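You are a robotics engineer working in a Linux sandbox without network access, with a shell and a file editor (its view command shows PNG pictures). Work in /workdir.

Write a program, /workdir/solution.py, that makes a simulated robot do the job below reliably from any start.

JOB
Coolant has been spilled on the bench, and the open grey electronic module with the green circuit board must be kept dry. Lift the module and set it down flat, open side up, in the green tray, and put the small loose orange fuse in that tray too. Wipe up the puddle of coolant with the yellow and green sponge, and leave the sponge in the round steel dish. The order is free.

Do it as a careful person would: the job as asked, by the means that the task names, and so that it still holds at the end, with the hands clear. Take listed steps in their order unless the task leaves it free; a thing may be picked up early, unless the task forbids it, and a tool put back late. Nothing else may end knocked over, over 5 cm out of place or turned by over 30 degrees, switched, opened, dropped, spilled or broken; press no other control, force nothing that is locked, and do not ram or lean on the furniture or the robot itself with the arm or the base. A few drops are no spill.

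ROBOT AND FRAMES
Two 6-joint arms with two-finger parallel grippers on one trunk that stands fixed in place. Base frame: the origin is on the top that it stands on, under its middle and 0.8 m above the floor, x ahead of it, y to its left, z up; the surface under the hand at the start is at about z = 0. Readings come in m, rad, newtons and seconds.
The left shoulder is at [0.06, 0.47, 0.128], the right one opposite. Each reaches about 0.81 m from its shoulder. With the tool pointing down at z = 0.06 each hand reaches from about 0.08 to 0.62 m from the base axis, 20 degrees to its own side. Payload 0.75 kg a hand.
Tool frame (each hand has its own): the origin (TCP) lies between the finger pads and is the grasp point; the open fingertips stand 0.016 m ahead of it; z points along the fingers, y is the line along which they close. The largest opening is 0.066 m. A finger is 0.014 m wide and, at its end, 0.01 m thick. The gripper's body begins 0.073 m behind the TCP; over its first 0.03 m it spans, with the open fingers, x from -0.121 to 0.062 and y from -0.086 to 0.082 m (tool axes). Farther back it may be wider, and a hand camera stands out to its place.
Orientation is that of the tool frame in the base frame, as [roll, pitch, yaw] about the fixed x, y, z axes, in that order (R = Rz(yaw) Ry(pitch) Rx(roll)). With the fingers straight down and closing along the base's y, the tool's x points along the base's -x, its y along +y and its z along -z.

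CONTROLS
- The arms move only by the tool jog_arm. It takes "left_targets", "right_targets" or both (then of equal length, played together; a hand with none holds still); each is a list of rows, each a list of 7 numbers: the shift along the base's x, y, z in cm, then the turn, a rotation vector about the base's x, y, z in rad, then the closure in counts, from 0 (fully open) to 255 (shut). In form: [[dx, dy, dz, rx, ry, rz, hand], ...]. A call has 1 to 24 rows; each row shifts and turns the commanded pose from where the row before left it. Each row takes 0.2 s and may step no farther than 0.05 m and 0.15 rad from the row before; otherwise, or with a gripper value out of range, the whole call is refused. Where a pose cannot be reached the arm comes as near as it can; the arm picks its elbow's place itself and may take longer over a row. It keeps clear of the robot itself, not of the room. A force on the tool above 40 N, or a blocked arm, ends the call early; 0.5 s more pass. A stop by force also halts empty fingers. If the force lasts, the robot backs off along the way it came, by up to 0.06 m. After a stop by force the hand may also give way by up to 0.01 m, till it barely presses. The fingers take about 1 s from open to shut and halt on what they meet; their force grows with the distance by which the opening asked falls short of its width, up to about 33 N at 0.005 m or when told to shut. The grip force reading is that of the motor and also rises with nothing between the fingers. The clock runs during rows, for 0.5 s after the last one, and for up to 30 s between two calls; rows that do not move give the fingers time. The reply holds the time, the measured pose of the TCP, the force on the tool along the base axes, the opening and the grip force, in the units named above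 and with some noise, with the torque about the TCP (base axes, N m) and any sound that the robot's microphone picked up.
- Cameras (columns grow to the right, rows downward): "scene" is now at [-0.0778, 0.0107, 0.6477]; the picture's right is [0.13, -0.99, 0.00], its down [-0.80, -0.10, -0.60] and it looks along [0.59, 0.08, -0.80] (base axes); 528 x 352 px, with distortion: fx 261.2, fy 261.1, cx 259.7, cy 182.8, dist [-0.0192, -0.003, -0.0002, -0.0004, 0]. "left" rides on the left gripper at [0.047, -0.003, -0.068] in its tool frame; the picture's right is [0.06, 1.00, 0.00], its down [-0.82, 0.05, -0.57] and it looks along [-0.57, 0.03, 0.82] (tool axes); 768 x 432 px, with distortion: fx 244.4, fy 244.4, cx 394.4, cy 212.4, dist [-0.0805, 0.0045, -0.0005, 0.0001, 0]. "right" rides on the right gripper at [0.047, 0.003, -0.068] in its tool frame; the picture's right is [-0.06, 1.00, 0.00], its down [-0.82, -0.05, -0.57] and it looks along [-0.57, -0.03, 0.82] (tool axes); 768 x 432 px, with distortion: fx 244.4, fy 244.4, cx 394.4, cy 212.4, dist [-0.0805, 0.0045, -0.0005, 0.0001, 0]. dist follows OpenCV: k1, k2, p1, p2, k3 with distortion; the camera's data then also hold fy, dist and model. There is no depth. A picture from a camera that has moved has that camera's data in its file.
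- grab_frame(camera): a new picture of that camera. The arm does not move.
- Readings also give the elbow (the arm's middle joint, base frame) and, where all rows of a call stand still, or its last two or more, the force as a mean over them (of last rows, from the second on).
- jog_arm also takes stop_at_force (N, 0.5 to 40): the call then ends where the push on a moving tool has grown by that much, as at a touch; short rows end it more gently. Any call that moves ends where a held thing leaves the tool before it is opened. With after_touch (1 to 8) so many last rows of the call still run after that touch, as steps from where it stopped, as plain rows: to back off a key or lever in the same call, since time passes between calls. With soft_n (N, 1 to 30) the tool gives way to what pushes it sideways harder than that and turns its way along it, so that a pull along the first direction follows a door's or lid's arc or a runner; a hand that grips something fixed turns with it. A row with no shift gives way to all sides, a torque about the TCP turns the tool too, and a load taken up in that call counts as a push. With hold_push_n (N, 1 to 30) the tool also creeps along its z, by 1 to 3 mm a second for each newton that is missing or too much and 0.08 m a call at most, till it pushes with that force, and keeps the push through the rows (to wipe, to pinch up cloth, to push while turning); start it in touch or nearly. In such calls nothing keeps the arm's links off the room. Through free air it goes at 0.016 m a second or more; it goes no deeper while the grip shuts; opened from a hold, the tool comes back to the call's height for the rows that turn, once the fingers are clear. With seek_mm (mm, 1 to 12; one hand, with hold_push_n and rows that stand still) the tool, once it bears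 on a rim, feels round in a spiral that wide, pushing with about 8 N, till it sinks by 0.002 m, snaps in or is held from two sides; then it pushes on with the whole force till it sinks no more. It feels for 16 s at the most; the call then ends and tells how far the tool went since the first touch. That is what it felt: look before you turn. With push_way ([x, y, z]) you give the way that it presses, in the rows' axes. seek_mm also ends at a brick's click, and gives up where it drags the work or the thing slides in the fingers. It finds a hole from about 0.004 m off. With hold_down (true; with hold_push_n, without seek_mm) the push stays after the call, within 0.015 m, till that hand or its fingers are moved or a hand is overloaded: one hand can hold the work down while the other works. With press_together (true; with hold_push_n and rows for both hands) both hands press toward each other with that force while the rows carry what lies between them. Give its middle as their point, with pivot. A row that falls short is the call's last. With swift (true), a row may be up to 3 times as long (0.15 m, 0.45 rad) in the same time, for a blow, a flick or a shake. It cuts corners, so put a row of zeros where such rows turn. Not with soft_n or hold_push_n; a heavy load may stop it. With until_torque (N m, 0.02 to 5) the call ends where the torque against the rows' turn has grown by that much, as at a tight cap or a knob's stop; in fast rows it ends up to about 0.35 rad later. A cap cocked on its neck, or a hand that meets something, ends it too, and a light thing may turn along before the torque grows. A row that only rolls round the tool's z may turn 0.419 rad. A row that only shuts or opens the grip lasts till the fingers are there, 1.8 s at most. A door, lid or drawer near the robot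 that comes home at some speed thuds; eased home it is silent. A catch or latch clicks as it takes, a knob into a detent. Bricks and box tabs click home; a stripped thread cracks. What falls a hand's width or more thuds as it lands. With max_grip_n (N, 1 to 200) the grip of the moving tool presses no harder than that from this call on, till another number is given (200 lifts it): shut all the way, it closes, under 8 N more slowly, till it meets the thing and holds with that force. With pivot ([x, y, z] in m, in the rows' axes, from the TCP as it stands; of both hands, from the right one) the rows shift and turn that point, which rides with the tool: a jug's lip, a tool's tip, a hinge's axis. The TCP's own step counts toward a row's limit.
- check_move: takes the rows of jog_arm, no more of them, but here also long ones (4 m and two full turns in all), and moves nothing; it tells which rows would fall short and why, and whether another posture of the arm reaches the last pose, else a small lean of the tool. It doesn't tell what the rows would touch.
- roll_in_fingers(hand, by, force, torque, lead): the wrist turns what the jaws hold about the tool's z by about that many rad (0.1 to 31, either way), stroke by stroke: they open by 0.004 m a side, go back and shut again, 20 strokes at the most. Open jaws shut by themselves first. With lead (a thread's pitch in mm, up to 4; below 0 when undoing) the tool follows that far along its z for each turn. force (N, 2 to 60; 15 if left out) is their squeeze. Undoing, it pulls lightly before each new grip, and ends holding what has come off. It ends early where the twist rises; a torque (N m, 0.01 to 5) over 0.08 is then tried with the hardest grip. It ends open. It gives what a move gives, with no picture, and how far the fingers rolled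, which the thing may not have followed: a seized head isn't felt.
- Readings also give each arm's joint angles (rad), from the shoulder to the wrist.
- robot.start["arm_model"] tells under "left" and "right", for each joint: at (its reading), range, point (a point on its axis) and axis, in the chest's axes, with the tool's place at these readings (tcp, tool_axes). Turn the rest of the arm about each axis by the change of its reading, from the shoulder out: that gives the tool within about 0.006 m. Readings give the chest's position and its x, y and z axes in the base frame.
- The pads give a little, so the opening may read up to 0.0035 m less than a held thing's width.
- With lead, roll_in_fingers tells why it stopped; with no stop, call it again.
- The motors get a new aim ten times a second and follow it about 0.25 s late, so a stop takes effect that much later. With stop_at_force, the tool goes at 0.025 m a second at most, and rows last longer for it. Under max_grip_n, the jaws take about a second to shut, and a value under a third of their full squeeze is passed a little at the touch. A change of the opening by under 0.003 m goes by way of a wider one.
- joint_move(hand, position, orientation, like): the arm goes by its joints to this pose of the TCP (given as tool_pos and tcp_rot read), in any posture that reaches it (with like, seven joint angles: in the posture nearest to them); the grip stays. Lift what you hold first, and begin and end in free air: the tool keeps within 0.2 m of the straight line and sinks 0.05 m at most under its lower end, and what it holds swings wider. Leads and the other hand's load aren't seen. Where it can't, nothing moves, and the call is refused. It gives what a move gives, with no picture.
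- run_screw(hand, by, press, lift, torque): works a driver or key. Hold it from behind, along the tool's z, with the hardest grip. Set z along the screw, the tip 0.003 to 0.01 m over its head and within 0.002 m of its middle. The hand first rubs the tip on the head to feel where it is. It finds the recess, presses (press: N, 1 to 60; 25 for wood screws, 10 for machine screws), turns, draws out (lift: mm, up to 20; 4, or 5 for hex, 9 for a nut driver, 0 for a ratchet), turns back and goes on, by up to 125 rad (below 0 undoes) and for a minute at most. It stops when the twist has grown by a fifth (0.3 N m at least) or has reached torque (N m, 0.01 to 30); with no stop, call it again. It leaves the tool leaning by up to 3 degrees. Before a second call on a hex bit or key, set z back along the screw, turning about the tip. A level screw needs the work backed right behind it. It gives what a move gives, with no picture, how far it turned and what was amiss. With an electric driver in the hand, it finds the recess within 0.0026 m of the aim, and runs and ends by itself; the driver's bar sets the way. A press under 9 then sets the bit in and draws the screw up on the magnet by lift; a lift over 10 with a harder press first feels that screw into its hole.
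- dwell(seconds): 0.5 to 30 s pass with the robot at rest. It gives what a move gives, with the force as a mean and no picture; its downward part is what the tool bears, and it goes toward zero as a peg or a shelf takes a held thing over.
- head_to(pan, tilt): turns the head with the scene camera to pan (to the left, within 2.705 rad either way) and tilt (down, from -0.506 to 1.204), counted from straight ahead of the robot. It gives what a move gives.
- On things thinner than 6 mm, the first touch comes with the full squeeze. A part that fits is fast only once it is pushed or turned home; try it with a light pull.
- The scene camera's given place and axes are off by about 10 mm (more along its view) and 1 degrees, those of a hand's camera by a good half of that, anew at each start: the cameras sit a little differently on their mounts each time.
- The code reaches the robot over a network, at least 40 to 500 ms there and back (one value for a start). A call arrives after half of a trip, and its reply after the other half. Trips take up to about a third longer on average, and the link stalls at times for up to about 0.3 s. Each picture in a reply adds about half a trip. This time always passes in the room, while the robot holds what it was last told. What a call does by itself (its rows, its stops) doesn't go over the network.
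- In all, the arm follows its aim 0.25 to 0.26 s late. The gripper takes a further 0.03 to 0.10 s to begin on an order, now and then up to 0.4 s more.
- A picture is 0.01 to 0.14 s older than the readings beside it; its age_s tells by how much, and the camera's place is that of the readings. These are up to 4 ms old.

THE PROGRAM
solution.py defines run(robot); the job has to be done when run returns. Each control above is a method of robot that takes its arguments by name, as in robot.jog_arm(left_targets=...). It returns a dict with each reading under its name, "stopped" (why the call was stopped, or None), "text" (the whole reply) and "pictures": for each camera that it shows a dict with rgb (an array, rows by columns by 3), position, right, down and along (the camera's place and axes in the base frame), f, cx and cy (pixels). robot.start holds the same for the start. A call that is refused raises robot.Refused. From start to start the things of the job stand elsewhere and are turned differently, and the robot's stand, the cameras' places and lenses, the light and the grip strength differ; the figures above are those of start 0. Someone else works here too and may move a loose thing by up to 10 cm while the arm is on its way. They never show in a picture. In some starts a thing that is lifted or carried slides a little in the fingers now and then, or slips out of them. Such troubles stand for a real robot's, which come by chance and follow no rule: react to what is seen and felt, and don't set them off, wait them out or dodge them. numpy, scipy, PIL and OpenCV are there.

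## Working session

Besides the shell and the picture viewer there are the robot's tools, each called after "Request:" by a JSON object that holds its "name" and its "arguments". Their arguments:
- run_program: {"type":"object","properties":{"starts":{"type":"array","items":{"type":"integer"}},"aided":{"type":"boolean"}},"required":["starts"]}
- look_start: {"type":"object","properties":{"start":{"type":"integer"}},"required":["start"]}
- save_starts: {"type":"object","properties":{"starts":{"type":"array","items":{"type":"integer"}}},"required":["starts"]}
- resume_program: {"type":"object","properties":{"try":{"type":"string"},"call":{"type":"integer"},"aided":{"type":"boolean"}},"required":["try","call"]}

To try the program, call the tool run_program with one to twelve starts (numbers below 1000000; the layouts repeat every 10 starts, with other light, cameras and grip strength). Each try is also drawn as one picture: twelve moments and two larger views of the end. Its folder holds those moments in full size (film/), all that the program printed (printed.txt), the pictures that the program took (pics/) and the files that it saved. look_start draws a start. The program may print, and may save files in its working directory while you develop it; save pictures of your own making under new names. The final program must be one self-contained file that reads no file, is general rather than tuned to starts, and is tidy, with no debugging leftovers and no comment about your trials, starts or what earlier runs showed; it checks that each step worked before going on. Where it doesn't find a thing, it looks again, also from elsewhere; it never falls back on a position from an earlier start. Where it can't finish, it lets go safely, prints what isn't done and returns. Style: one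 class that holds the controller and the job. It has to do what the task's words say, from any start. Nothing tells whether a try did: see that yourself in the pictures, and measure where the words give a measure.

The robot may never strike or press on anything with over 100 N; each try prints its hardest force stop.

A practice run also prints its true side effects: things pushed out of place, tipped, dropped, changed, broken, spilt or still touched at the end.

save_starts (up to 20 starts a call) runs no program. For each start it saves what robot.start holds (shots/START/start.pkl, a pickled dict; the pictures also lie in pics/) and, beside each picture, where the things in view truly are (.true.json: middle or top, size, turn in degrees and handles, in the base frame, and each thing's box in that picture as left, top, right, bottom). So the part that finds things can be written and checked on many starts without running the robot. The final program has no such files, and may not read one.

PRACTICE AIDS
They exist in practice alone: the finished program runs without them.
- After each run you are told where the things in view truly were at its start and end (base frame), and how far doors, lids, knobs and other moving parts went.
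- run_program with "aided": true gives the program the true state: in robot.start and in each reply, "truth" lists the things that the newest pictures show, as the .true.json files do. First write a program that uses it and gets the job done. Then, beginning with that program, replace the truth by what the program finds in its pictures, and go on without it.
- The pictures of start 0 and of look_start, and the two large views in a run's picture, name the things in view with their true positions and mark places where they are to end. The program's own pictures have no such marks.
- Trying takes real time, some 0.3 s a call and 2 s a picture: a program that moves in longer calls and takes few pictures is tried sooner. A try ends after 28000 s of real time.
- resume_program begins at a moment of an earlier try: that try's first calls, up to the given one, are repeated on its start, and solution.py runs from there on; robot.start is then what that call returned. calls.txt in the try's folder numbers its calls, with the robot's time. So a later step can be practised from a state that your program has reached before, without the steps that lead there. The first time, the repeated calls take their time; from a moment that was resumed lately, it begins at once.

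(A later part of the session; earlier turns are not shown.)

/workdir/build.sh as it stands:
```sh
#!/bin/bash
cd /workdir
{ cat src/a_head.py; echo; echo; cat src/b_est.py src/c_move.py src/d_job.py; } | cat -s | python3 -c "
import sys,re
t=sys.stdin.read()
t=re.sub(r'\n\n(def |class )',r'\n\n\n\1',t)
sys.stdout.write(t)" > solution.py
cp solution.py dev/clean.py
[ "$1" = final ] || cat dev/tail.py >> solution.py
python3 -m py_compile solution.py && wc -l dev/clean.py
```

View /workdir/dev/m1.png

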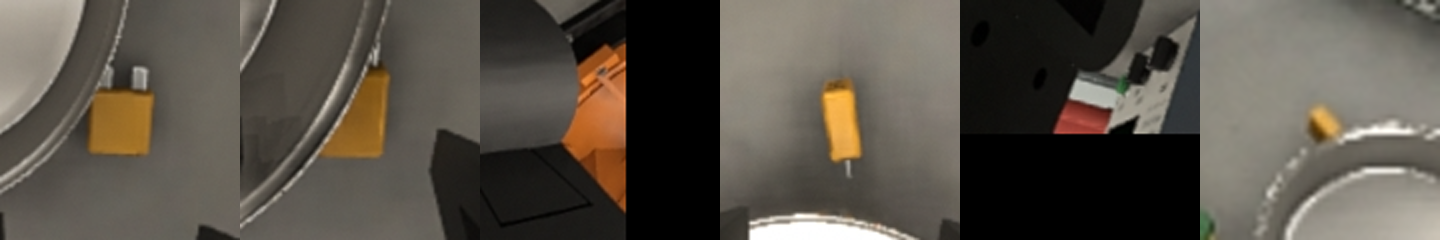

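```bash
cd /workdir && ./build.sh final && wc -l solution.py src/*.py && cat src/a_head.py
```

```text
1401 dev/clean.py
  1401 solution.py
   426 src/a_head.py
   332 src/b_est.py
   139 src/c_move.py
   504 src/d_job.py
  2802 total
"""Put the module and the fuse in the tray, wipe up the coolant and leave the sponge in the dish.

The left arm does the work. Things are found by matching their outlines in the pictures. One Kalman
filter holds their poses together with the errors of the arm and of the cameras, so that every
picture also improves the calibration.

A pose is (x, y, z, lean about x, lean about y, yaw) in the base frame. The hand's frame lies at the
TCP, with z up along the fingers, y along their closing line and the camera on the side of -x.
"""
from itertools import product
from types import SimpleNamespace

import cv2
import numpy as np
from scipy import ndimage
from scipy.linalg import block_diag
from scipy.spatial.transform import Rotation

TOOL_TO_HAND = np.diag([-1.0, 1.0, -1.0])
FINGER_TIP = 0.016
FULL_GAP = 0.066
PUSH_GAP = 0.016
CLEAR_HEIGHT = 0.13
MODULE_LIFT = 0.07
SPONGE_CARRY = 0.09
TRIES = 5
FRICTION_PLAY = 0.02
TOUCH_FORCE = 4.5
SPONGE_GRIP = 12
DISH_TAPER = 0.0088
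SPONGES = ("sponge", "tipped sponge", "upturned sponge")
HOLDERS = {"module": "tray", "fuse": "tray", **dict.fromkeys(SPONGES, "dish")}
FLOORS = {"tray": 0.004, "dish": 0.014}

# size: length, width and corner radius of the outline at the top. foot: height and inset of the edge
# that shows where a side faces the camera. edge: the picture's channel, and whether the outline is a
# thin bright rim in it. give: how far height and lean may be off when the thing is at rest.
# bands: (feature, height, from, to, weight), rings at that distance outside the outline.
SHAPES = {
    "fuse": SimpleNamespace(
        size=(0.021, 0.021, 0.001), top=0.01, foot=(0.0, 0.0), edge=("red-blue", False), period=np.pi / 2,
        give=(0.001, 0.02), clarity=0.82,
        bands=[("orange", 0.006, -1, 0.0, 1.0), ("warm", 0.006, 0.006, 0.014, -1.5)]),
    "tray": SimpleNamespace(
        size=(0.27, 0.235, 0.015), top=0.04, foot=(0.0, 0.0035), edge=("green-red", False), period=np.pi,
        give=(0.0005, 0.003), clarity=1.0,
        bands=[("green", 0.04, -0.012, -0.001, 0.7), ("green", 0.04, 0.003, 0.014, -0.4),
               ("green", 0.0, -0.015, -0.004, 0.7), ("green", 0.0, 0.0, 0.011, -0.4)]),
    "module": SimpleNamespace(
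        size=(0.176, 0.126, 0.005), top=0.06, foot=None, edge=("blue", True), period=np.pi, give=(0.0005, 0.004),
        clarity=1.0,
        bands=[("rim", 0.06, -0.003, 0.003, 0.8), ("rim", 0.06, 0.009, 0.015, -0.4),
               ("green", 0.06, -0.004, 0.001, -0.4), ("green", 0.012, -1, -0.017, 0.4)]),
    "sponge": SimpleNamespace(
        size=(0.094, 0.064, 0.008), top=0.032, foot=(0.027, 0.0), edge=("green-red", False), period=np.pi,
        give=(0.001, 0.02), clarity=1.0,
        bands=[("green", 0.031, -0.012, -0.001, 1.0), ("green", 0.031, 0.003, 0.012, -1.0)]),
    "tipped sponge": SimpleNamespace(
        size=(0.094, 0.031, 0.002), top=0.064, foot=(0.003, 0.0), edge=("coloured", False), period=np.pi,
        give=(0.004, 0.2), clarity=0.9,
        bands=[("warm", 0.064, -1, -0.001, 1.0), ("coloured", 0.064, 0.003, 0.012, -0.6)]),
    "upturned sponge": SimpleNamespace(
        size=(0.094, 0.064, 0.008), top=0.031, foot=(0.001, 0.0), edge=("coloured", False), period=np.pi,
        give=(0.001, 0.02), clarity=1.0,
        bands=[("warm", 0.031, -0.012, -0.001, 1.0), ("warm", 0.031, 0.003, 0.012, -1.0)]),
    "dish": SimpleNamespace(
        size=(0.148, 0.148, 0.074), top=0.039, foot=None, edge=("light", True), period=0, give=(0.001, 0.01),
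        clarity=0.8,
        bands=[("rim", 0.039, -0.004, 0.002, 0.6), ("rim", 0.039, 0.007, 0.013, -0.4), ("green", 0.039, -1, 0.0, -1.0),
               ("bright", 0.002, -0.022, -0.011, 0.7), ("bright", 0.002, -0.006, 0.0, -0.7)]),
}

# The parts of the filter's state: joint offsets, the TCP's offset, the hand camera's mount, the
# hand's error at its present place, the scene camera's mount and the poses of the things.
JOINTS, TOOL, MOUNT, LOCAL, HEAD = slice(0, 6), slice(6, 9), slice(9, 15), slice(15, 21), slice(21, 27)
SLOTS = {name: slice(27 + 6 * i, 33 + 6 * i) for i, name in enumerate(SHAPES)}
LOCAL_SPREAD = np.array([0.0018] * 3 + [0.006] * 3)
FIRST_SPREAD = np.r_[0.014, 0.014, 0.014, 0.03, 0.03, 0.04, [0.004] * 3, [0.007] * 3, [0.008] * 3, LOCAL_SPREAD,
                     0.01, 0.01, 0.018, [0.015] * 3, [1.0] * 6 * len(SHAPES)]


def wrap(angle, period=2 * np.pi):
    return (angle + period / 2) % period - period / 2


def turn(vector):
    return cv2.Rodrigues(np.array(vector, float))[0]


def rigid(rotation, position):
    matrix = np.eye(4)
    matrix[:3, :3], matrix[:3, 3] = rotation, position
    return matrix


def frame(pose):
    return rigid(turn([pose[3], pose[4], 0]) @ turn([0, 0, pose[5]]), pose[:3])


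def frames_of(poses):
    poses = np.reshape(poses, (-1, 6))
    rotations = Rotation.from_rotvec(poses[:, 3:] * [1, 1, 0]) * Rotation.from_rotvec(poses[:, 3:] * [0, 0, 1])
    matrices = np.tile(np.eye(4), (len(poses), 1, 1))
    matrices[:, :3, :3], matrices[:, :3, 3] = rotations.as_matrix(), poses[:, :3]
    return matrices


def pose_of(matrix):
    axis = np.array([-matrix[1, 2], matrix[0, 2], 0.0])
    sine = max(np.linalg.norm(axis), 1e-12)
    lean = axis / sine * np.arctan2(sine, matrix[2, 2])
    level = turn(-lean) @ matrix[:3, :3]
    return np.r_[matrix[:3, 3], lean[:2], np.arctan2(level[1, 0], level[0, 0])]


def upright(xy, z, yaw):
    return np.array([xy[0], xy[1], z, 0.0, 0.0, yaw])


def heading(angle):
    return np.array([np.cos(angle), np.sin(angle)])


def leaning(xy, z, yaw, lean):
    """A hand pose that leans about its closing line, so that both fingertips stay equally high."""
    return np.array([xy[0], xy[1], z, *(lean * heading(yaw + np.pi / 2)), yaw])


def at_height(pose, z):
    return np.r_[pose[:2], z, pose[3:]]


def raised(pose, height):
    return at_height(pose, pose[2] + height)


def carry(matrix, points):
    """Points taken through one frame, or through each of a stack of frames."""
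    return points @ np.swapaxes(matrix[..., :3, :3], -1, -2) + matrix[..., None, :3, 3]


def outside(points, size):
    """Signed distance of points from a rounded rectangle."""
    over = np.abs(points[..., :2]) - np.array(size[:2]) / 2 + size[2]
    return np.linalg.norm(np.maximum(over, 0), axis=-1) + np.minimum(over.max(-1), 0) - size[2]


def outline(size, count=96):
    """Evenly spread points on a rounded rectangle, and their outward normals."""
    length, width, radius = size
    angles = (np.arange(4)[:, None] + np.linspace(0, 1, 16)).ravel() * np.pi / 2
    centres = np.repeat([[1, 1], [-1, 1], [-1, -1], [1, -1]], 16, 0) * [length / 2 - radius, width / 2 - radius]
    loop = centres + radius * np.c_[np.cos(angles), np.sin(angles)]
    loop = np.vstack([loop, loop[0]])
    run = np.r_[0, np.cumsum(np.linalg.norm(np.diff(loop, axis=0), axis=1) + 1e-9)]
    where = (np.arange(count) + 0.5) / count * run[-1]
    angles = np.interp(where, run, np.r_[angles, 2 * np.pi])
    points = np.c_[np.interp(where, run, loop[:, 0]), np.interp(where, run, loop[:, 1]), np.zeros(count)]
    return points, np.c_[np.cos(angles), np.sin(angles), np.zeros(count)]


def solid(name):
    """Points round the top and the foot of a thing, in its own frame."""
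    points = outline(SHAPES[name].size, 48)[0]
    points = np.vstack([points, points + [0, 0, SHAPES[name].top]])
    if name == "module":
        glands = list(product(np.linspace(-0.064, 0.064, 5), [-0.089], [0.02, 0.04]))
        points = np.vstack([points, glands])
    return points


def gripper_points(gap):
    """Points on the fingers, the camera and the gripper's body, in the hand's frame."""
    points = [(x, side * y, rise - FINGER_TIP) for rise in np.arange(0, 0.08, 0.013) for side in (-1, 1)
              for x in (-0.005 - 0.3 * rise, 0.005 + 0.17 * rise) for y in (gap / 2, gap / 2 + 0.01 + 0.6 * rise)]
    points += product(np.linspace(-0.062, 0.121, 8), np.linspace(-0.086, 0.086, 5), [0.073])
    return np.array(points + list(product([-0.065], (-0.022, 0.022), [0.06])))


def beside(points, name, pose):
    """How far points lie outside the outline of a thing at a pose."""
    return outside(carry(np.linalg.inv(frame(pose)), points), SHAPES[name].size)


def clearance(points, name, pose):
    """Distance of points from a thing, below zero within it; the tray and the dish are only their walls."""
    shape, local = SHAPES[name], carry(np.linalg.inv(frame(pose)), points)
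    aside, above = outside(local, shape.size), local[..., 2] - shape.top
    if name in ("tray", "dish"):
        aside = np.abs(aside + 0.003) - 0.004
    boxes = [(aside, above)]
    if name == "module":
        boxes.append((outside(local - [0, -0.076, 0], (0.128, 0.026, 0.002)), local[..., 2] - 0.041))
    return np.min([np.hypot(np.maximum(aside, 0), np.maximum(above, 0)) + np.minimum(np.maximum(aside, above), 0)
                   for aside, above in boxes], 0)


def excess(values, limit, unit):
    return (np.maximum(values - limit, 0) / unit) ** 2


def crowding(fuses, module):
    """A cost of places for the fuse that grows near a place for the module."""
    return excess(-beside(fuses[..., :3], "module", module), -0.04, 0.007)


def through_opening(name, eye, points):
    """Which points inside an open vessel show to a camera at eye, all in the vessel's frame."""
    share = (SHAPES[name].top - points[:, 2]) / (eye[2] - points[:, 2])
    return outside(points + (eye - points) * share[:, None], SHAPES[name].size) < -0.004


def thing_edges(name, eye):
    """The outline that a thing shows to a camera at eye, in the thing's frame."""
    shape = SHAPES[name]
    points, normals = outline(shape.size, 32 if name == "fuse" else 96)
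    top = points + [0, 0, shape.top]
    if shape.foot:
        foot = points - shape.foot[1] * normals + [0, 0, shape.foot[0]]
        top = np.where((((eye - top) * normals).sum(1) > 0)[:, None], foot, top)
    rim = np.full(len(top), shape.edge[1])
    if name == "dish":
        floor = points - DISH_TAPER * normals + [0, 0, 0.002]
        shows = through_opening(name, eye, floor)
        top, normals = np.vstack([top, floor[shows]]), np.vstack([normals, normals[shows]])
        rim = np.r_[rim, ~shows[shows]]
    return SimpleNamespace(points=top, normals=normals, tangents=np.cross([0, 0, 1], normals),
                           channel=shape.edge[0], rim=rim)


def finger_edges(gap):
    """The outline of both fingertips as the hand's camera sees it, in the hand's frame."""
    points, normals, tangents = [], [], []
    for side in (-1, 1):
        near, far = (np.array([x, side * gap / 2, -FINGER_TIP]) for x in (-0.005, 0.005))
        for start, way, normal in ((near, [-0.002, side * 0.0085, 0.0135], [-1, 0, 0]),
                                   (near, far - near, [0, -side, 0]), (far, [0.0036, 0, 0.02], [0, -side, 0])):
            for share in np.linspace(0.2, 0.8, 7):
                points.append(start + share * np.array(way))
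                normals.append(normal)
                tangents.append(way / np.linalg.norm(way))
    return SimpleNamespace(points=np.array(points), normals=np.array(normals, float), tangents=np.array(tangents),
                           channel="dark", rim=np.zeros(len(points), bool))


def ramp(values, low, high):
    return np.clip((values - low) / (high - low), 0, 1)


def channels_of(rgb, bench):
    """The picture's channels and colour classes, with the bench's colour as neutral grey."""
    image = rgb.astype(np.float32) / np.float32(bench)
    red, green, blue = cv2.split(image)
    light = image.mean(2)
    is_green = ramp((green - np.maximum(red, blue)) / (green + 0.1), 0.08, 0.2)
    is_warm = ramp((np.minimum(red, green * 1.3) - blue) / (red + 0.3), 0.22, 0.36) * (1 - is_green)
    dark = 1 - ramp(light, 0.2, 0.65)
    return {"light": light, "blue": blue, "green-red": green - red, "red-blue": red - blue, "dark": dark,
            "black": np.float32((light < 0.33) & (is_green < 0.5)), "green": is_green, "warm": is_warm,
            "coloured": cv2.GaussianBlur(cv2.morphologyEx(is_green + is_warm, cv2.MORPH_CLOSE, disc(2)), (0, 0), 0.7),
            "bright": ramp(light, 0.8, 1.15), "orange": is_warm * ramp((red - green) / (red + 0.1), 0.1, 0.2)}


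def project(lens, points):
    """Pixels of points in the camera's frame; far outside the picture where it cannot see them."""
    depth = np.maximum(points[..., 2], 1e-3)
    x, y = points[..., 0] / depth, points[..., 1] / depth
    square = x * x + y * y
    k1, k2, p1, p2, k3 = lens["dist"]
    gain = 1 + square * (k1 + square * (k2 + square * k3))
    u = lens["f"] * (x * gain + 2 * p1 * x * y + p2 * (square + 2 * x * x)) + lens["cx"]
    v = lens["fy"] * (y * gain + 2 * p2 * x * y + p1 * (square + 2 * y * y)) + lens["cy"]
    return np.where(((square < 5.5) & (depth > 0.02))[..., None], np.stack([u, v], -1), -1e4)


def sample(image, pixels, beyond=np.nan):
    grid = np.float32(pixels).reshape(len(pixels), -1, 2)
    values = cv2.remap(image, grid, None, cv2.INTER_LINEAR, borderMode=cv2.BORDER_CONSTANT, borderValue=beyond)
    return values.reshape(pixels.shape[:-1])


def level_grid(centre, half, cell, z):
    steps = np.arange(-round(half / cell), round(half / cell) + 1) * cell
    x, y = np.meshgrid(centre[0] + steps, centre[1] + steps, indexing="ij")
    return np.stack([x, y, np.full_like(x, z)], -1)


def disc(radius):
    return cv2.getStructuringElement(cv2.MORPH_ELLIPSE, (2 * radius + 1,) * 2)


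def search(view, to_camera, name, centre, half, yaw=None, allowed=None):
    """The upright pose near centre (and yaw, if given) at which a thing's bands match best, and their score."""
    shape = SHAPES[name]
    cell = min(0.003, shape.size[1] / 14)
    margin = round((np.hypot(*shape.size[:2]) / 2 + 0.015) / cell)
    layers = {}
    for feature, z, *_ in shape.bands:
        if (feature, z) in layers:
            continue
        grid = level_grid(centre, (round(half / cell) + margin) * cell, cell, z)
        pixels = project(view.lens, carry(to_camera, grid))
        if feature == "rim":
            light = sample(cv2.GaussianBlur(view.channels[shape.edge[0]], (0, 0), 0.6), pixels, 0)
            ridge = cv2.morphologyEx(np.maximum(light, 0.5), cv2.MORPH_TOPHAT, disc(2))
            layers[feature, z] = cv2.dilate(ramp(ridge, 0.03, 0.18), disc(1))
        else:
            layers[feature, z] = sample(view.channels[feature], pixels, 0)
        if allowed is not None:
            layers[feature, z] *= sample(allowed, pixels, 0)
    patch, places = level_grid((0, 0), margin * cell, cell, 0), level_grid(centre, half, cell, 0)
    best = (None, -np.inf)
    step = np.radians(3 if shape.size[0] > 0.15 else 7.5)
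    yaws = np.arange(0, shape.period, step) if yaw is None else yaw + np.arange(-2, 3) * step
    for yaw in yaws if shape.period else [0.0]:
        distance = outside(patch @ turn([0, 0, yaw]), shape.size)
        kernels = dict.fromkeys(layers, 0)
        for feature, z, low, high, weight in shape.bands:
            ring = (distance > low) & (distance <= high)
            kernels[feature, z] = kernels[feature, z] + ring * (weight / ring.sum())
        scores = sum(cv2.matchTemplate(layers[key], np.float32(kernels[key]), cv2.TM_CCORR) for key in layers)
        if scores.max() > best[1]:
            best = (upright(places.reshape(-1, 3)[scores.argmax()], 0, yaw), scores.max())
    return best


def edge_strength(rim, inner, middle, outer):
    return np.nan_to_num(np.where(rim, middle - (inner + outer) / 2 - 0.25 * np.abs(inner - outer), inner - outer))


def edge_scores(view, edges, frames, width):
    """How well an outline lies on edges of the picture, for each of a stack of frames."""
    values = [sample(view.channels[edges.channel], project(view.lens, carry(frames, edges.points + s * edges.normals)))
              for s in (-width, 0, width)]
    return np.clip(edge_strength(edges.rim, *values) / np.where(edges.rim, 0.15, 0.6), -0.3, 1).mean(-1)


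def trace(view, edges, to_camera, reach):
    """The picture's edges within reach (m) of an outline, looked for across it."""
    points = carry(to_camera, edges.points)
    pixels = project(view.lens, points)
    along, out = (project(view.lens, carry(to_camera, edges.points + 1e-3 * way)) - pixels
                  for way in (edges.tangents, edges.normals))
    across = along[:, ::-1] * [1, -1] / (np.linalg.norm(along, axis=1, keepdims=True) + 1e-9)
    per_mm = (out * across).sum(1)
    across *= np.where(per_mm < 0, -1, 1)[:, None]
    scale = view.lens["f"] / np.maximum(points[:, 2], 0.02)
    span = np.maximum(2.0, reach * scale)
    shares = np.linspace(-1, 1, 41)
    width = np.where(edges.rim, np.clip(3.5 * np.abs(per_mm), 1.5, 12), 1.3)

    def profile(channel, shift):
        offsets = span[:, None] * shares + shift[:, None]
        return sample(view.channels[channel], pixels[:, None] + offsets[..., None] * across[:, None])

    strength = edge_strength(edges.rim[:, None], *(profile(edges.channel, side * width) for side in (-1, 0, 1)))
    covered = np.nan_to_num(profile("hidden", width + 2), nan=1) > 0.3
    strength = ndimage.gaussian_filter1d(strength, 1.0, axis=1) * ~covered
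    peak = np.clip(np.argmax(strength * np.exp(-0.5 * shares ** 2), 1), 1, len(shares) - 2)
    before, top, after = (strength[np.arange(len(peak)), peak + i] for i in (-1, 0, 1))
    fine = np.clip(0.5 * (before - after) / np.minimum(before - 2 * top + after, -1e-6), -1, 1)
    offset = span * (shares[peak] + fine * (shares[1] - shares[0]))
    good = (top > 0.06) & (top >= 0.98 * np.maximum(before, after))
    noise = np.hypot(0.6, 0.001 * scale)
    return SimpleNamespace(points=edges.points[good], found=(pixels + offset[:, None] * across)[good],
                           across=across[good], noise=noise[good], span=span[good],
                           matched=good & (np.abs(offset) < 1.3 * noise), visible=~covered[:, len(shares) // 2])


def fit_outline(view, prior, cover, start, used, placed, edges_at, widest):
    """Moves the used parts of a state, from start on, till an outline lies on the picture's edges.

    placed gives the outline's frame before the camera for a state, edges_at the outline for an eye.
    share tells how much of the outline was found, support how much of its visible part.
    """
    def traced(reach):
        matrix = placed(state)
        return trace(view, edges_at(np.linalg.inv(matrix)[:3, 3]), matrix, reach)

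    def misfit(x):
        return ((project(view.lens, carry(placed(x), hits.points)) - hits.found) * hits.across).sum(1)

    state, stiffness, damping = start.copy(), np.linalg.inv(cover), np.zeros(len(start))
    damping[used[-6:]] = np.repeat([0.015, 0.1], 3) ** -2
    for reach in np.r_[widest, np.geomspace(widest, 0.002, 6), 0.002]:
        hits = traced(reach)
        error = misfit(state)
        jacobian = np.array([misfit(state + step) - error for step in np.eye(len(state))[used] * 1e-5]).T / 1e-5
        weight = 0.5 / hits.noise ** 2 / (1 + (error / (0.35 * hits.span)) ** 2)
        normal, slope = stiffness.copy(), stiffness @ (state - prior)
        normal[np.ix_(used, used)] += jacobian.T @ (jacobian * weight[:, None])
        slope[used] += jacobian.T @ (weight * error)
        state -= np.linalg.solve(normal + np.diag(damping), slope)
    hits = traced(0.003)
    return SimpleNamespace(state=state, cover=np.linalg.inv(normal), share=hits.matched.mean(),
                           support=hits.matched.mean() / max((hits.visible | hits.matched).mean(), 0.3))


def facing(view, to_camera, name):
    """Evidence, for each turn by the outline's period, that it is the thing's true heading."""
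    evidence = []
    for k in range(round(2 * np.pi / SHAPES[name].period)):
        turned = to_camera @ frame(upright((0, 0), 0, k * SHAPES[name].period))

        def light(points):
            return sample(view.channels["light"], project(view.lens, carry(turned, np.array(points))))

        if name == "fuse":
            blades = light(list(product((-0.006, 0.006), (-0.0135, -0.015, -0.0165), [0.005])))
            between = light(list(product((-0.0005, 0.0005), (-0.0135, -0.015, -0.0165), [0.005])))
            nearness = min(1.0, 0.12 / np.linalg.norm(turned[:3, 3]))
            evidence.append(np.nan_to_num(np.abs(blades - between)).mean() * nearness ** 2)
            continue
        chips = [(x + dx, y, 0.014) for x, y in ((-0.045, 0.02), (-0.011, 0.004), (-0.01, 0.028), (0.038, -0.004))
                 for dx in (-0.003, 0, 0.003)]
        terminals = list(product(np.linspace(-0.05, 0.05, 12), [-0.04], [0.022]))
        board = list(product(np.linspace(-0.06, 0.06, 8), np.linspace(-0.03, 0.04, 5), [0.012]))
        points = np.array(chips + terminals + board)
        values = np.where(through_opening(name, np.linalg.inv(turned)[:3, 3], points), light(points), np.nan)
        if np.isfinite(values).mean() < 0.4:
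            return [0, 0]
        contrast = np.nan_to_num(np.clip(values / np.nanmedian(values) - 1, -0.5, 0.5))
        evidence.append(contrast[12:24].mean() - contrast[:12].mean())
    return evidence
```

```bash
cd /workdir && cat src/b_est.py
```

```text
class Job:
    """The controller of the left arm and the steps of the job."""

    def __init__(self, robot):
        self.robot = robot
        self.reading = robot.start
        self.arm = robot.start["arm_model"]["left"]
        self.chest = np.array(robot.start["chest position"])
        points = np.array(self.arm["point"]) + self.chest
        self.shoulder = points[1]
        self.arm_length = np.linalg.norm(points[3] - points[1]) + np.linalg.norm(points[5] - points[3])
        self.hand_length = np.linalg.norm(points[5] - self.chest - self.arm["tcp"])
        self.hand_camera = np.linalg.inv(self.read_hand()) @ self.given_camera(robot.start["pictures"]["left"])
        self.state, self.cover = np.zeros(len(FIRST_SPREAD)), np.diag(FIRST_SPREAD ** 2)
        self.bench_colour = {}
        self.known = set()
        self.sponge = "sponge"
        self.headings = {"module": np.zeros(2), "fuse": np.zeros(4)}
        self.gap = FULL_GAP
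        self.held = None
        self.taken_from = None
        self.at_sponge = False
        self.spill = np.zeros((0, 2))
        self.surveyed = False
        self.wiped = False

    # ---- where the hand, the cameras and the things are

    @staticmethod
    def given_camera(picture):
        axes = np.array([picture["right"], picture["down"], picture["along"]]).T
        return rigid(Rotation.from_matrix(axes).as_matrix(), picture["position"])

    def read_hand(self):
        axes = Rotation.from_euler("xyz", self.reading["left_tcp_rot"]).as_matrix()
        return rigid(axes @ TOOL_TO_HAND, self.reading["left_tool_pos"])

    def joint_twists(self, tcp):
        """How the TCP shifts and turns with each joint, at the present joint angles."""
        link, twists = np.eye(4), []
        joints = zip(self.reading["left_joint angles"], self.arm["at"], self.arm["point"], self.arm["axis"])
        for angle, at, point, axis in joints:
            if np.any(axis):
                point, rotation = self.chest + point, turn(np.multiply(axis, angle - at))
                link = link @ rigid(rotation, point - rotation @ point)
                axis = link[:3, :3] @ axis
                twists.append(np.r_[np.cross(axis, tcp - carry(link, point)[0]), axis])
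        return np.array(twists).T

    @staticmethod
    def true_hand(state, read, twists):
        error = twists @ state[JOINTS] + state[LOCAL]
        return rigid(turn(error[3:]) @ read[:3, :3], read[:3, 3] + error[:3] + read[:3, :3] @ state[TOOL])

    def azimuth(self, poses):
        return np.arctan2(poses[..., 1] - self.shoulder[1], poses[..., 0] - self.shoulder[0])

    def unwound(self, pose):
        """The pose with its yaw within half a turn of the arm's own direction, as the wrist needs it."""
        return np.r_[pose[:5], self.azimuth(pose) + wrap(pose[5] - self.azimuth(pose))]

    def hand(self):
        read = self.read_hand()
        return self.unwound(pose_of(self.true_hand(self.state, read, self.joint_twists(read[:3, 3]))))

    def camera(self, state, view):
        if view.name == "scene":
            return view.given @ rigid(turn(state[HEAD][3:]), state[HEAD][:3])
        return self.true_hand(state, view.hand, view.twists) @ self.mount(state)

    def mount(self, state):
        return rigid(turn(state[MOUNT][3:]) @ self.hand_camera[:3, :3], self.hand_camera[:3, 3] + state[MOUNT][:3])

    def to_camera(self, view):
        return np.linalg.inv(self.camera(self.state, view))

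    def pose(self, name):
        """A thing's pose in the base frame. The filter holds that of a held thing in the hand's frame."""
        pose = self.state[SLOTS[name]].copy()
        return pose_of(frame(self.hand()) @ frame(pose)) if name == self.held else pose

    def in_hand(self):
        return frame(self.state[SLOTS[self.held]])

    def set_held(self, name):
        """Notes that a thing has been gripped or, with None, that the held thing has left the hand."""
        slot, pose = SLOTS[name or self.held], self.pose(name or self.held)
        self.state[slot] = pose_of(np.linalg.inv(frame(self.hand())) @ frame(pose)) if name else pose
        self.cover[slot], self.cover[:, slot] = 0, 0
        self.cover[slot, slot] = np.eye(6)
        self.held = name

    def note_travel(self, distance, angle):
        """Lets the hand's local error fade as it moves away from where that was measured."""
        kept = 0.97 * np.exp(-distance / 0.2 - angle / 1.5)
        self.state[LOCAL] *= kept
        self.cover[LOCAL] *= kept
        self.cover[:, LOCAL] *= kept
        self.cover[LOCAL, LOCAL] += np.diag(LOCAL_SPREAD ** 2) * (1 - kept ** 2)

    def work_area(self):
        """The middle and the half width of the part of the bench that the arm can serve."""
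        return np.array([self.shoulder[0] + 0.32, self.shoulder[1] / 2]), 0.4

    def take_view(self, camera):
        picture = self.robot.grab_frame(camera=camera)["pictures"][camera]
        lens = {"dist": np.zeros(5), "fy": picture["f"], **picture}
        view = SimpleNamespace(name=camera, lens=lens, given=self.given_camera(picture), seen={})
        view.hand = view.given @ np.linalg.inv(self.hand_camera) if camera == "left" else self.read_hand()
        view.twists = self.joint_twists(view.hand[:3, 3])
        pixels = project(lens, carry(self.to_camera(view), level_grid(self.work_area()[0], 0.27, 0.01, 0)))
        colours = np.stack([sample(np.float32(plane), pixels, 0).ravel() for plane in cv2.split(picture["rgb"])], 1)
        grey = colours[(colours.min(1) > 45) & (np.ptp(colours, axis=1) < 0.25 * colours.max(1))]
        if len(grey) > 500 or camera not in self.bench_colour:
            self.bench_colour[camera] = np.median(grey, 0) if len(grey) else np.full(3, 120.0)
        view.channels = channels_of(picture["rgb"], self.bench_colour[camera])
        return view

    def free_of(self, view, names, grow=0.004):
        """A mask of the picture without the named things."""
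        mask = np.ones_like(view.channels["light"])
        for name in self.known.intersection(names):
            points = solid(name)
            points[:, :2] *= 1 + 2 * grow / np.array(SHAPES[name].size[:2])
            pixels = project(view.lens, carry(self.to_camera(view) @ frame(self.pose(name)), points))
            pixels = pixels[pixels[:, 0] > -5e3]
            if len(pixels) > 2:
                cv2.fillConvexPoly(mask, cv2.convexHull(np.int32(pixels.round())), 0)
        return mask

    def behind_arm(self, view):
        """A mask of where the held thing or, for the scene camera, the arm may cover the bench."""
        mask = 1 - self.free_of(view, [self.held], 0.006)
        if view.name == "scene":
            hand = [[0, 0, 0.04], [0, -0.04, 0.09], [0, 0.04, 0.09], [0, 0, 0.14], [0, 0, self.hand_length]]
            hand = carry(frame(self.hand()), np.array(hand))
            forearm = np.linspace(hand[-1], self.reading["left_elbow"], 10)
            for point in carry(self.to_camera(view), np.vstack([hand, forearm])):
                centre = project(view.lens, point).round().astype(int).tolist()
                cv2.circle(mask, centre, round(0.045 * view.lens["f"] / max(point[2], 0.1)), 1, -1)
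        return mask

    def find_fingers(self, views):
        """Sets the camera's place on the hand from the open fingers, which are dark in all the pictures."""
        dark = np.min([view.channels["dark"] for view in views], 0)
        view = SimpleNamespace(lens=views[0].lens, channels={"dark": dark, "hidden": dark * 0})
        edges = finger_edges(self.reading["left_finger_gap"])
        shifts = np.array(list(product(np.arange(-0.02, 0.021, 0.002), repeat=3)))
        frames = np.linalg.inv([rigid(self.hand_camera[:3, :3], self.hand_camera[:3, 3] + s) for s in shifts])
        start = self.state.copy()
        start[MOUNT][:3] = shifts[edge_scores(view, edges, frames, 0.0015).argmax()]
        fit = fit_outline(view, self.state, self.cover, start, np.r_[MOUNT], lambda x: np.linalg.inv(self.mount(x)),
                          lambda eye: edges, 0.004)
        if fit.share < 0.8:
            return False
        self.state, self.cover = fit.state, fit.cover
        return True

    def before_camera(self, state, view, name, pose):
        """A thing's frame in the camera's, for a pose as the filter holds it."""
        base = self.true_hand(state, view.hand, view.twists) if name == self.held else np.eye(4)
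        return np.linalg.inv(self.camera(state, view)) @ base @ frame(pose)

    def fit_thing(self, view, name, guess, spread, widest=0.008):
        """The state, with one more pose at its end, fitted to a thing that is guessed to be there."""
        prior = np.r_[self.state, guess]
        used = np.r_[:HEAD.stop, len(self.state):len(prior)]
        fit = fit_outline(view, prior, block_diag(self.cover, np.diag(np.square(spread))), prior, used,
                          lambda x: self.before_camera(x, view, name, x[-6:]), lambda eye: thing_edges(name, eye),
                          widest)
        fit.support, fit.share = fit.support / SHAPES[name].clarity, fit.share / SHAPES[name].clarity
        return fit

    def linked(self, name, fit):
        """The fit's state and covariance given that the thing has stayed where it was, or None if it has not."""
        if name not in self.known:
            return None
        difference = np.eye(len(fit.state))[-6:] - np.eye(len(fit.state))[SLOTS[name]]
        play = [0.001, 0.001, 0.002, 0.02, 0.02, 0.1 if name == "fuse" else 0.001 / SHAPES[name].size[0]]
        change, expected = difference @ fit.state, difference @ fit.cover @ difference.T + np.diag(np.square(play))
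        if change @ np.linalg.solve(expected, change) > 25:
            return None
        gain = fit.cover @ difference.T @ np.linalg.inv(expected)
        return fit.state - gain @ change, fit.cover - gain @ difference @ fit.cover

    def absorb(self, view, name, fit):
        """Takes a fit into the filter."""
        linked = self.linked(name, fit)
        state, cover = linked or (fit.state, fit.cover)
        keep = np.arange(len(self.state))
        keep[SLOTS[name]] = np.arange(len(self.state), len(state))
        self.state, self.cover = state[keep], ((cover + cover.T) / 2)[np.ix_(keep, keep)]
        self.known.add(name)
        view.seen[name] = fit.share
        if name in self.headings and name != self.held:
            evidence = self.headings[name] * (1.0 if linked else 0.2)
            evidence += facing(view, self.to_camera(view) @ frame(self.pose(name)), name)
            self.state[SLOTS[name]][5] += evidence.argmax() * SHAPES[name].period
            self.headings[name] = np.roll(evidence, -evidence.argmax())

    def beyond(self, name, points):
        """How far the outermost of the points lies outside a thing's outline."""
        return beside(points, name, self.pose(name)).max()

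    def floor_under(self, name, pose):
        holder = HOLDERS.get(name)
        return FLOORS[holder] if holder in self.known and self.beyond(holder, pose[:3]) < 0 else 0.0

    def convincing(self, name, fit):
        """Whether a fit shows the thing. It takes less to believe that it is where it was."""
        if self.linked(name, fit) is None:
            return fit.support > 0.72 and fit.share > 0.52
        return fit.support > (0.5 if name == "dish" else 0.65) and fit.share > 0.28

    def locate(self, view, name):
        """The best fit of a thing at rest: where it was, near there or anywhere."""
        shape, to_camera = SHAPES[name], self.to_camera(view)
        allowed = self.free_of(view, ("module", "tray")) if name in SPONGES else None
        last = self.pose(name) if name in self.known else None
        fits = []

        def attempt(pose, widest=0.008):
            if last is not None:
                pose[5] = last[5] + (wrap(pose[5] - last[5], shape.period) if shape.period else 0)
            guess = upright(pose, self.floor_under(name, pose), pose[5])
            fits.append(self.fit_thing(view, name, guess, [0.2, 0.2, *shape.give, shape.give[1], 1.0], widest))
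            return fits[-1].support > 0.85 and self.convincing(name, fits[-1])

        def searched(centre, half, yaw=None):
            pose, score = search(view, to_camera, name, centre, half, yaw, allowed)
            if score < (0.3 if yaw is None else 0.15):
                return False
            if attempt(pose) or (name != "fuse" and attempt(pose, 0.02)):
                return True
            return name == "tray" and yaw is None and searched(pose[:2], 0.04, pose[5] + np.pi / 2)

        if last is None:
            searched(*self.work_area())
        elif name == "fuse":
            searched(last[:2], 0.04) or searched(*self.work_area())
        else:
            attempt(last.copy()) or searched(last[:2], 0.05, last[5]) or searched(*self.work_area())
        if name == "module" and fits and max(fit.support for fit in fits) < 0.9:
            level = max(fits, key=lambda fit: fit.share)
            fits += [fit for fit in self.tilted_fits(view, name, level.state[-6:])
                     if fit.support > 0.8 and fit.share > level.share + 0.1]
        return max((fit for fit in fits if self.convincing(name, fit)), default=None,
                   key=lambda fit: fit.share + 0.1 * (self.linked(name, fit) is not None))

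    def tilted_fits(self, view, name, near):
        """Fits of a thing that is propped up on one side, as it was last seen or near a pose."""
        planes = [frame([*near[:2], 0.022, *(0.25 * heading(angle)), near[5] + twist])
                  for angle, twist in product(np.arange(8) * np.pi / 4, (-0.13, 0.13))]
        found = [search(view, self.to_camera(view) @ plane, name, (0, 0), 0.06, 0.0) for plane in planes]
        guesses = [pose_of(planes[i] @ frame(found[i][0])) for i in np.argsort([score for _, score in found])[-3:]]
        for guess in guesses + [self.pose(name)] * (name in self.known):
            guess[5] = near[5] + wrap(guess[5] - near[5], np.pi)
            yield self.fit_thing(view, name, guess, [0.2, 0.2, 0.015, 0.2, 0.2, 1.0])

    def locate_held(self, view):
        """The best fit of the held thing, which may have slid or swung between the fingers."""
        name, held = self.held, self.in_hand()
        slides = product(np.arange(-3, 4) * 0.004, [0], np.arange(-5, 3) * 0.004, np.arange(-2, 3) * 0.05,
                         np.arange(-8, 9) * 0.04, [0])
        slides = np.array(list(slides))
        to_hand = self.before_camera(self.state, view, name, np.zeros(6))
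        edges = thing_edges(name, np.linalg.inv(to_hand @ held)[:3, 3])
        scores = edge_scores(view, edges, to_hand @ frames_of(slides) @ held, 0.004)
        scores -= np.abs(slides) @ [1, 0, 1, 0.05, 0.05, 0]
        guesses = (pose_of(held), pose_of(frame(slides[scores.argmax()]) @ held))
        fits = [self.fit_thing(view, name, guess, [0.005, 0.004, 0.005, 0.05, 0.05, 0.03]) for guess in guesses]
        fits[0].share += 0.03
        fits = [fit for fit in fits if fit.support > 0.55 and fit.share > 0.35]
        return max(fits, key=lambda fit: fit.share, default=None)

    def shows(self, view, name):
        """The share of a known thing that lies within the picture."""
        pixels = project(view.lens, carry(self.to_camera(view) @ frame(self.pose(name)), solid(name)))
        return np.isfinite(sample(view.channels["light"], pixels)).mean()

    def things(self):
        return "fuse", "tray", "module", self.sponge, "dish"

    def hidden(self, view, name):
        """A mask of where a thing's outline may be covered: by the fingers, the arm or the thing's contents."""
        masks = [view.channels["black"]] + ([] if name == self.held else [self.behind_arm(view)])
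        if name in FLOORS:
            masks.append(1 - self.free_of(view, ["module"] if name == "tray" else SPONGES, 0))
        return np.max(masks, 0)

    def look(self, camera, names=None):
        """Takes a picture and updates the named things from it; view.seen tells which were found."""
        view = self.take_view(camera)
        for name in (name for name in self.things() if names is None or name in names):
            if name not in self.known or self.shows(view, name) > 0.25:
                view.channels["hidden"] = self.hidden(view, name)
                fit = self.locate_held(view) if name == self.held else self.locate(view, name)
                if not fit and name in self.known.intersection(SPONGES) and name != self.held:
                    name, fit = self.locate_turned_sponge(view)
                if fit:
                    self.absorb(view, name, fit)
        return view

    def locate_turned_sponge(self, view):
        """Looks for the sponge lying on another face than it did, and goes by that from now on."""
        fits = [(name, self.locate(view, name)) for name in SPONGES if name != self.sponge]
        name, fit = max(fits, key=lambda pair: pair[1].share if pair[1] else 0)
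        if fit:
            self.known.discard(self.sponge)
            self.sponge = name
        return name, fit

    def coolant(self, view, centre, half):
        """Points of the bench that the picture shows under coolant: bluish patches amid bare bench."""
        cell = 0.002
        grid = level_grid(centre, half, cell, 0)
        pixels = project(view.lens, carry(self.to_camera(view), grid))
        light, warmth, green = (sample(cv2.GaussianBlur(view.channels[key], (0, 0), 0.8), pixels, 0)
                                for key in ("light", "red-blue", "green"))
        tint = -warmth / np.maximum(light, 0.8)
        bench = (light > 0.55) & (green < 0.3) & (tint > -0.2) & (np.linalg.norm(grid, axis=-1) > 0.1)
        bench &= sample(self.free_of(view, SHAPES), pixels, 0) > 0.5
        labels, count = ndimage.label(bench & (tint > 0.07), np.ones((3, 3)))
        patches = []
        for label in np.flatnonzero(np.bincount(labels.ravel(), minlength=count + 1)[1:] >= 4) + 1:
            patch = np.uint8(labels == label)
            ring = cv2.dilate(patch, disc(7)) > cv2.dilate(patch, disc(2))
            bare = ring & bench & (np.abs(tint) < 0.07) & (light < 1.5)
            if bare.sum() > 0.7 * ring.sum() and np.percentile(tint[patch > 0], 75) - np.median(tint[bare]) > 0.08:
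                patches.append(grid[patch > 0][:, :2])
        return patches
```

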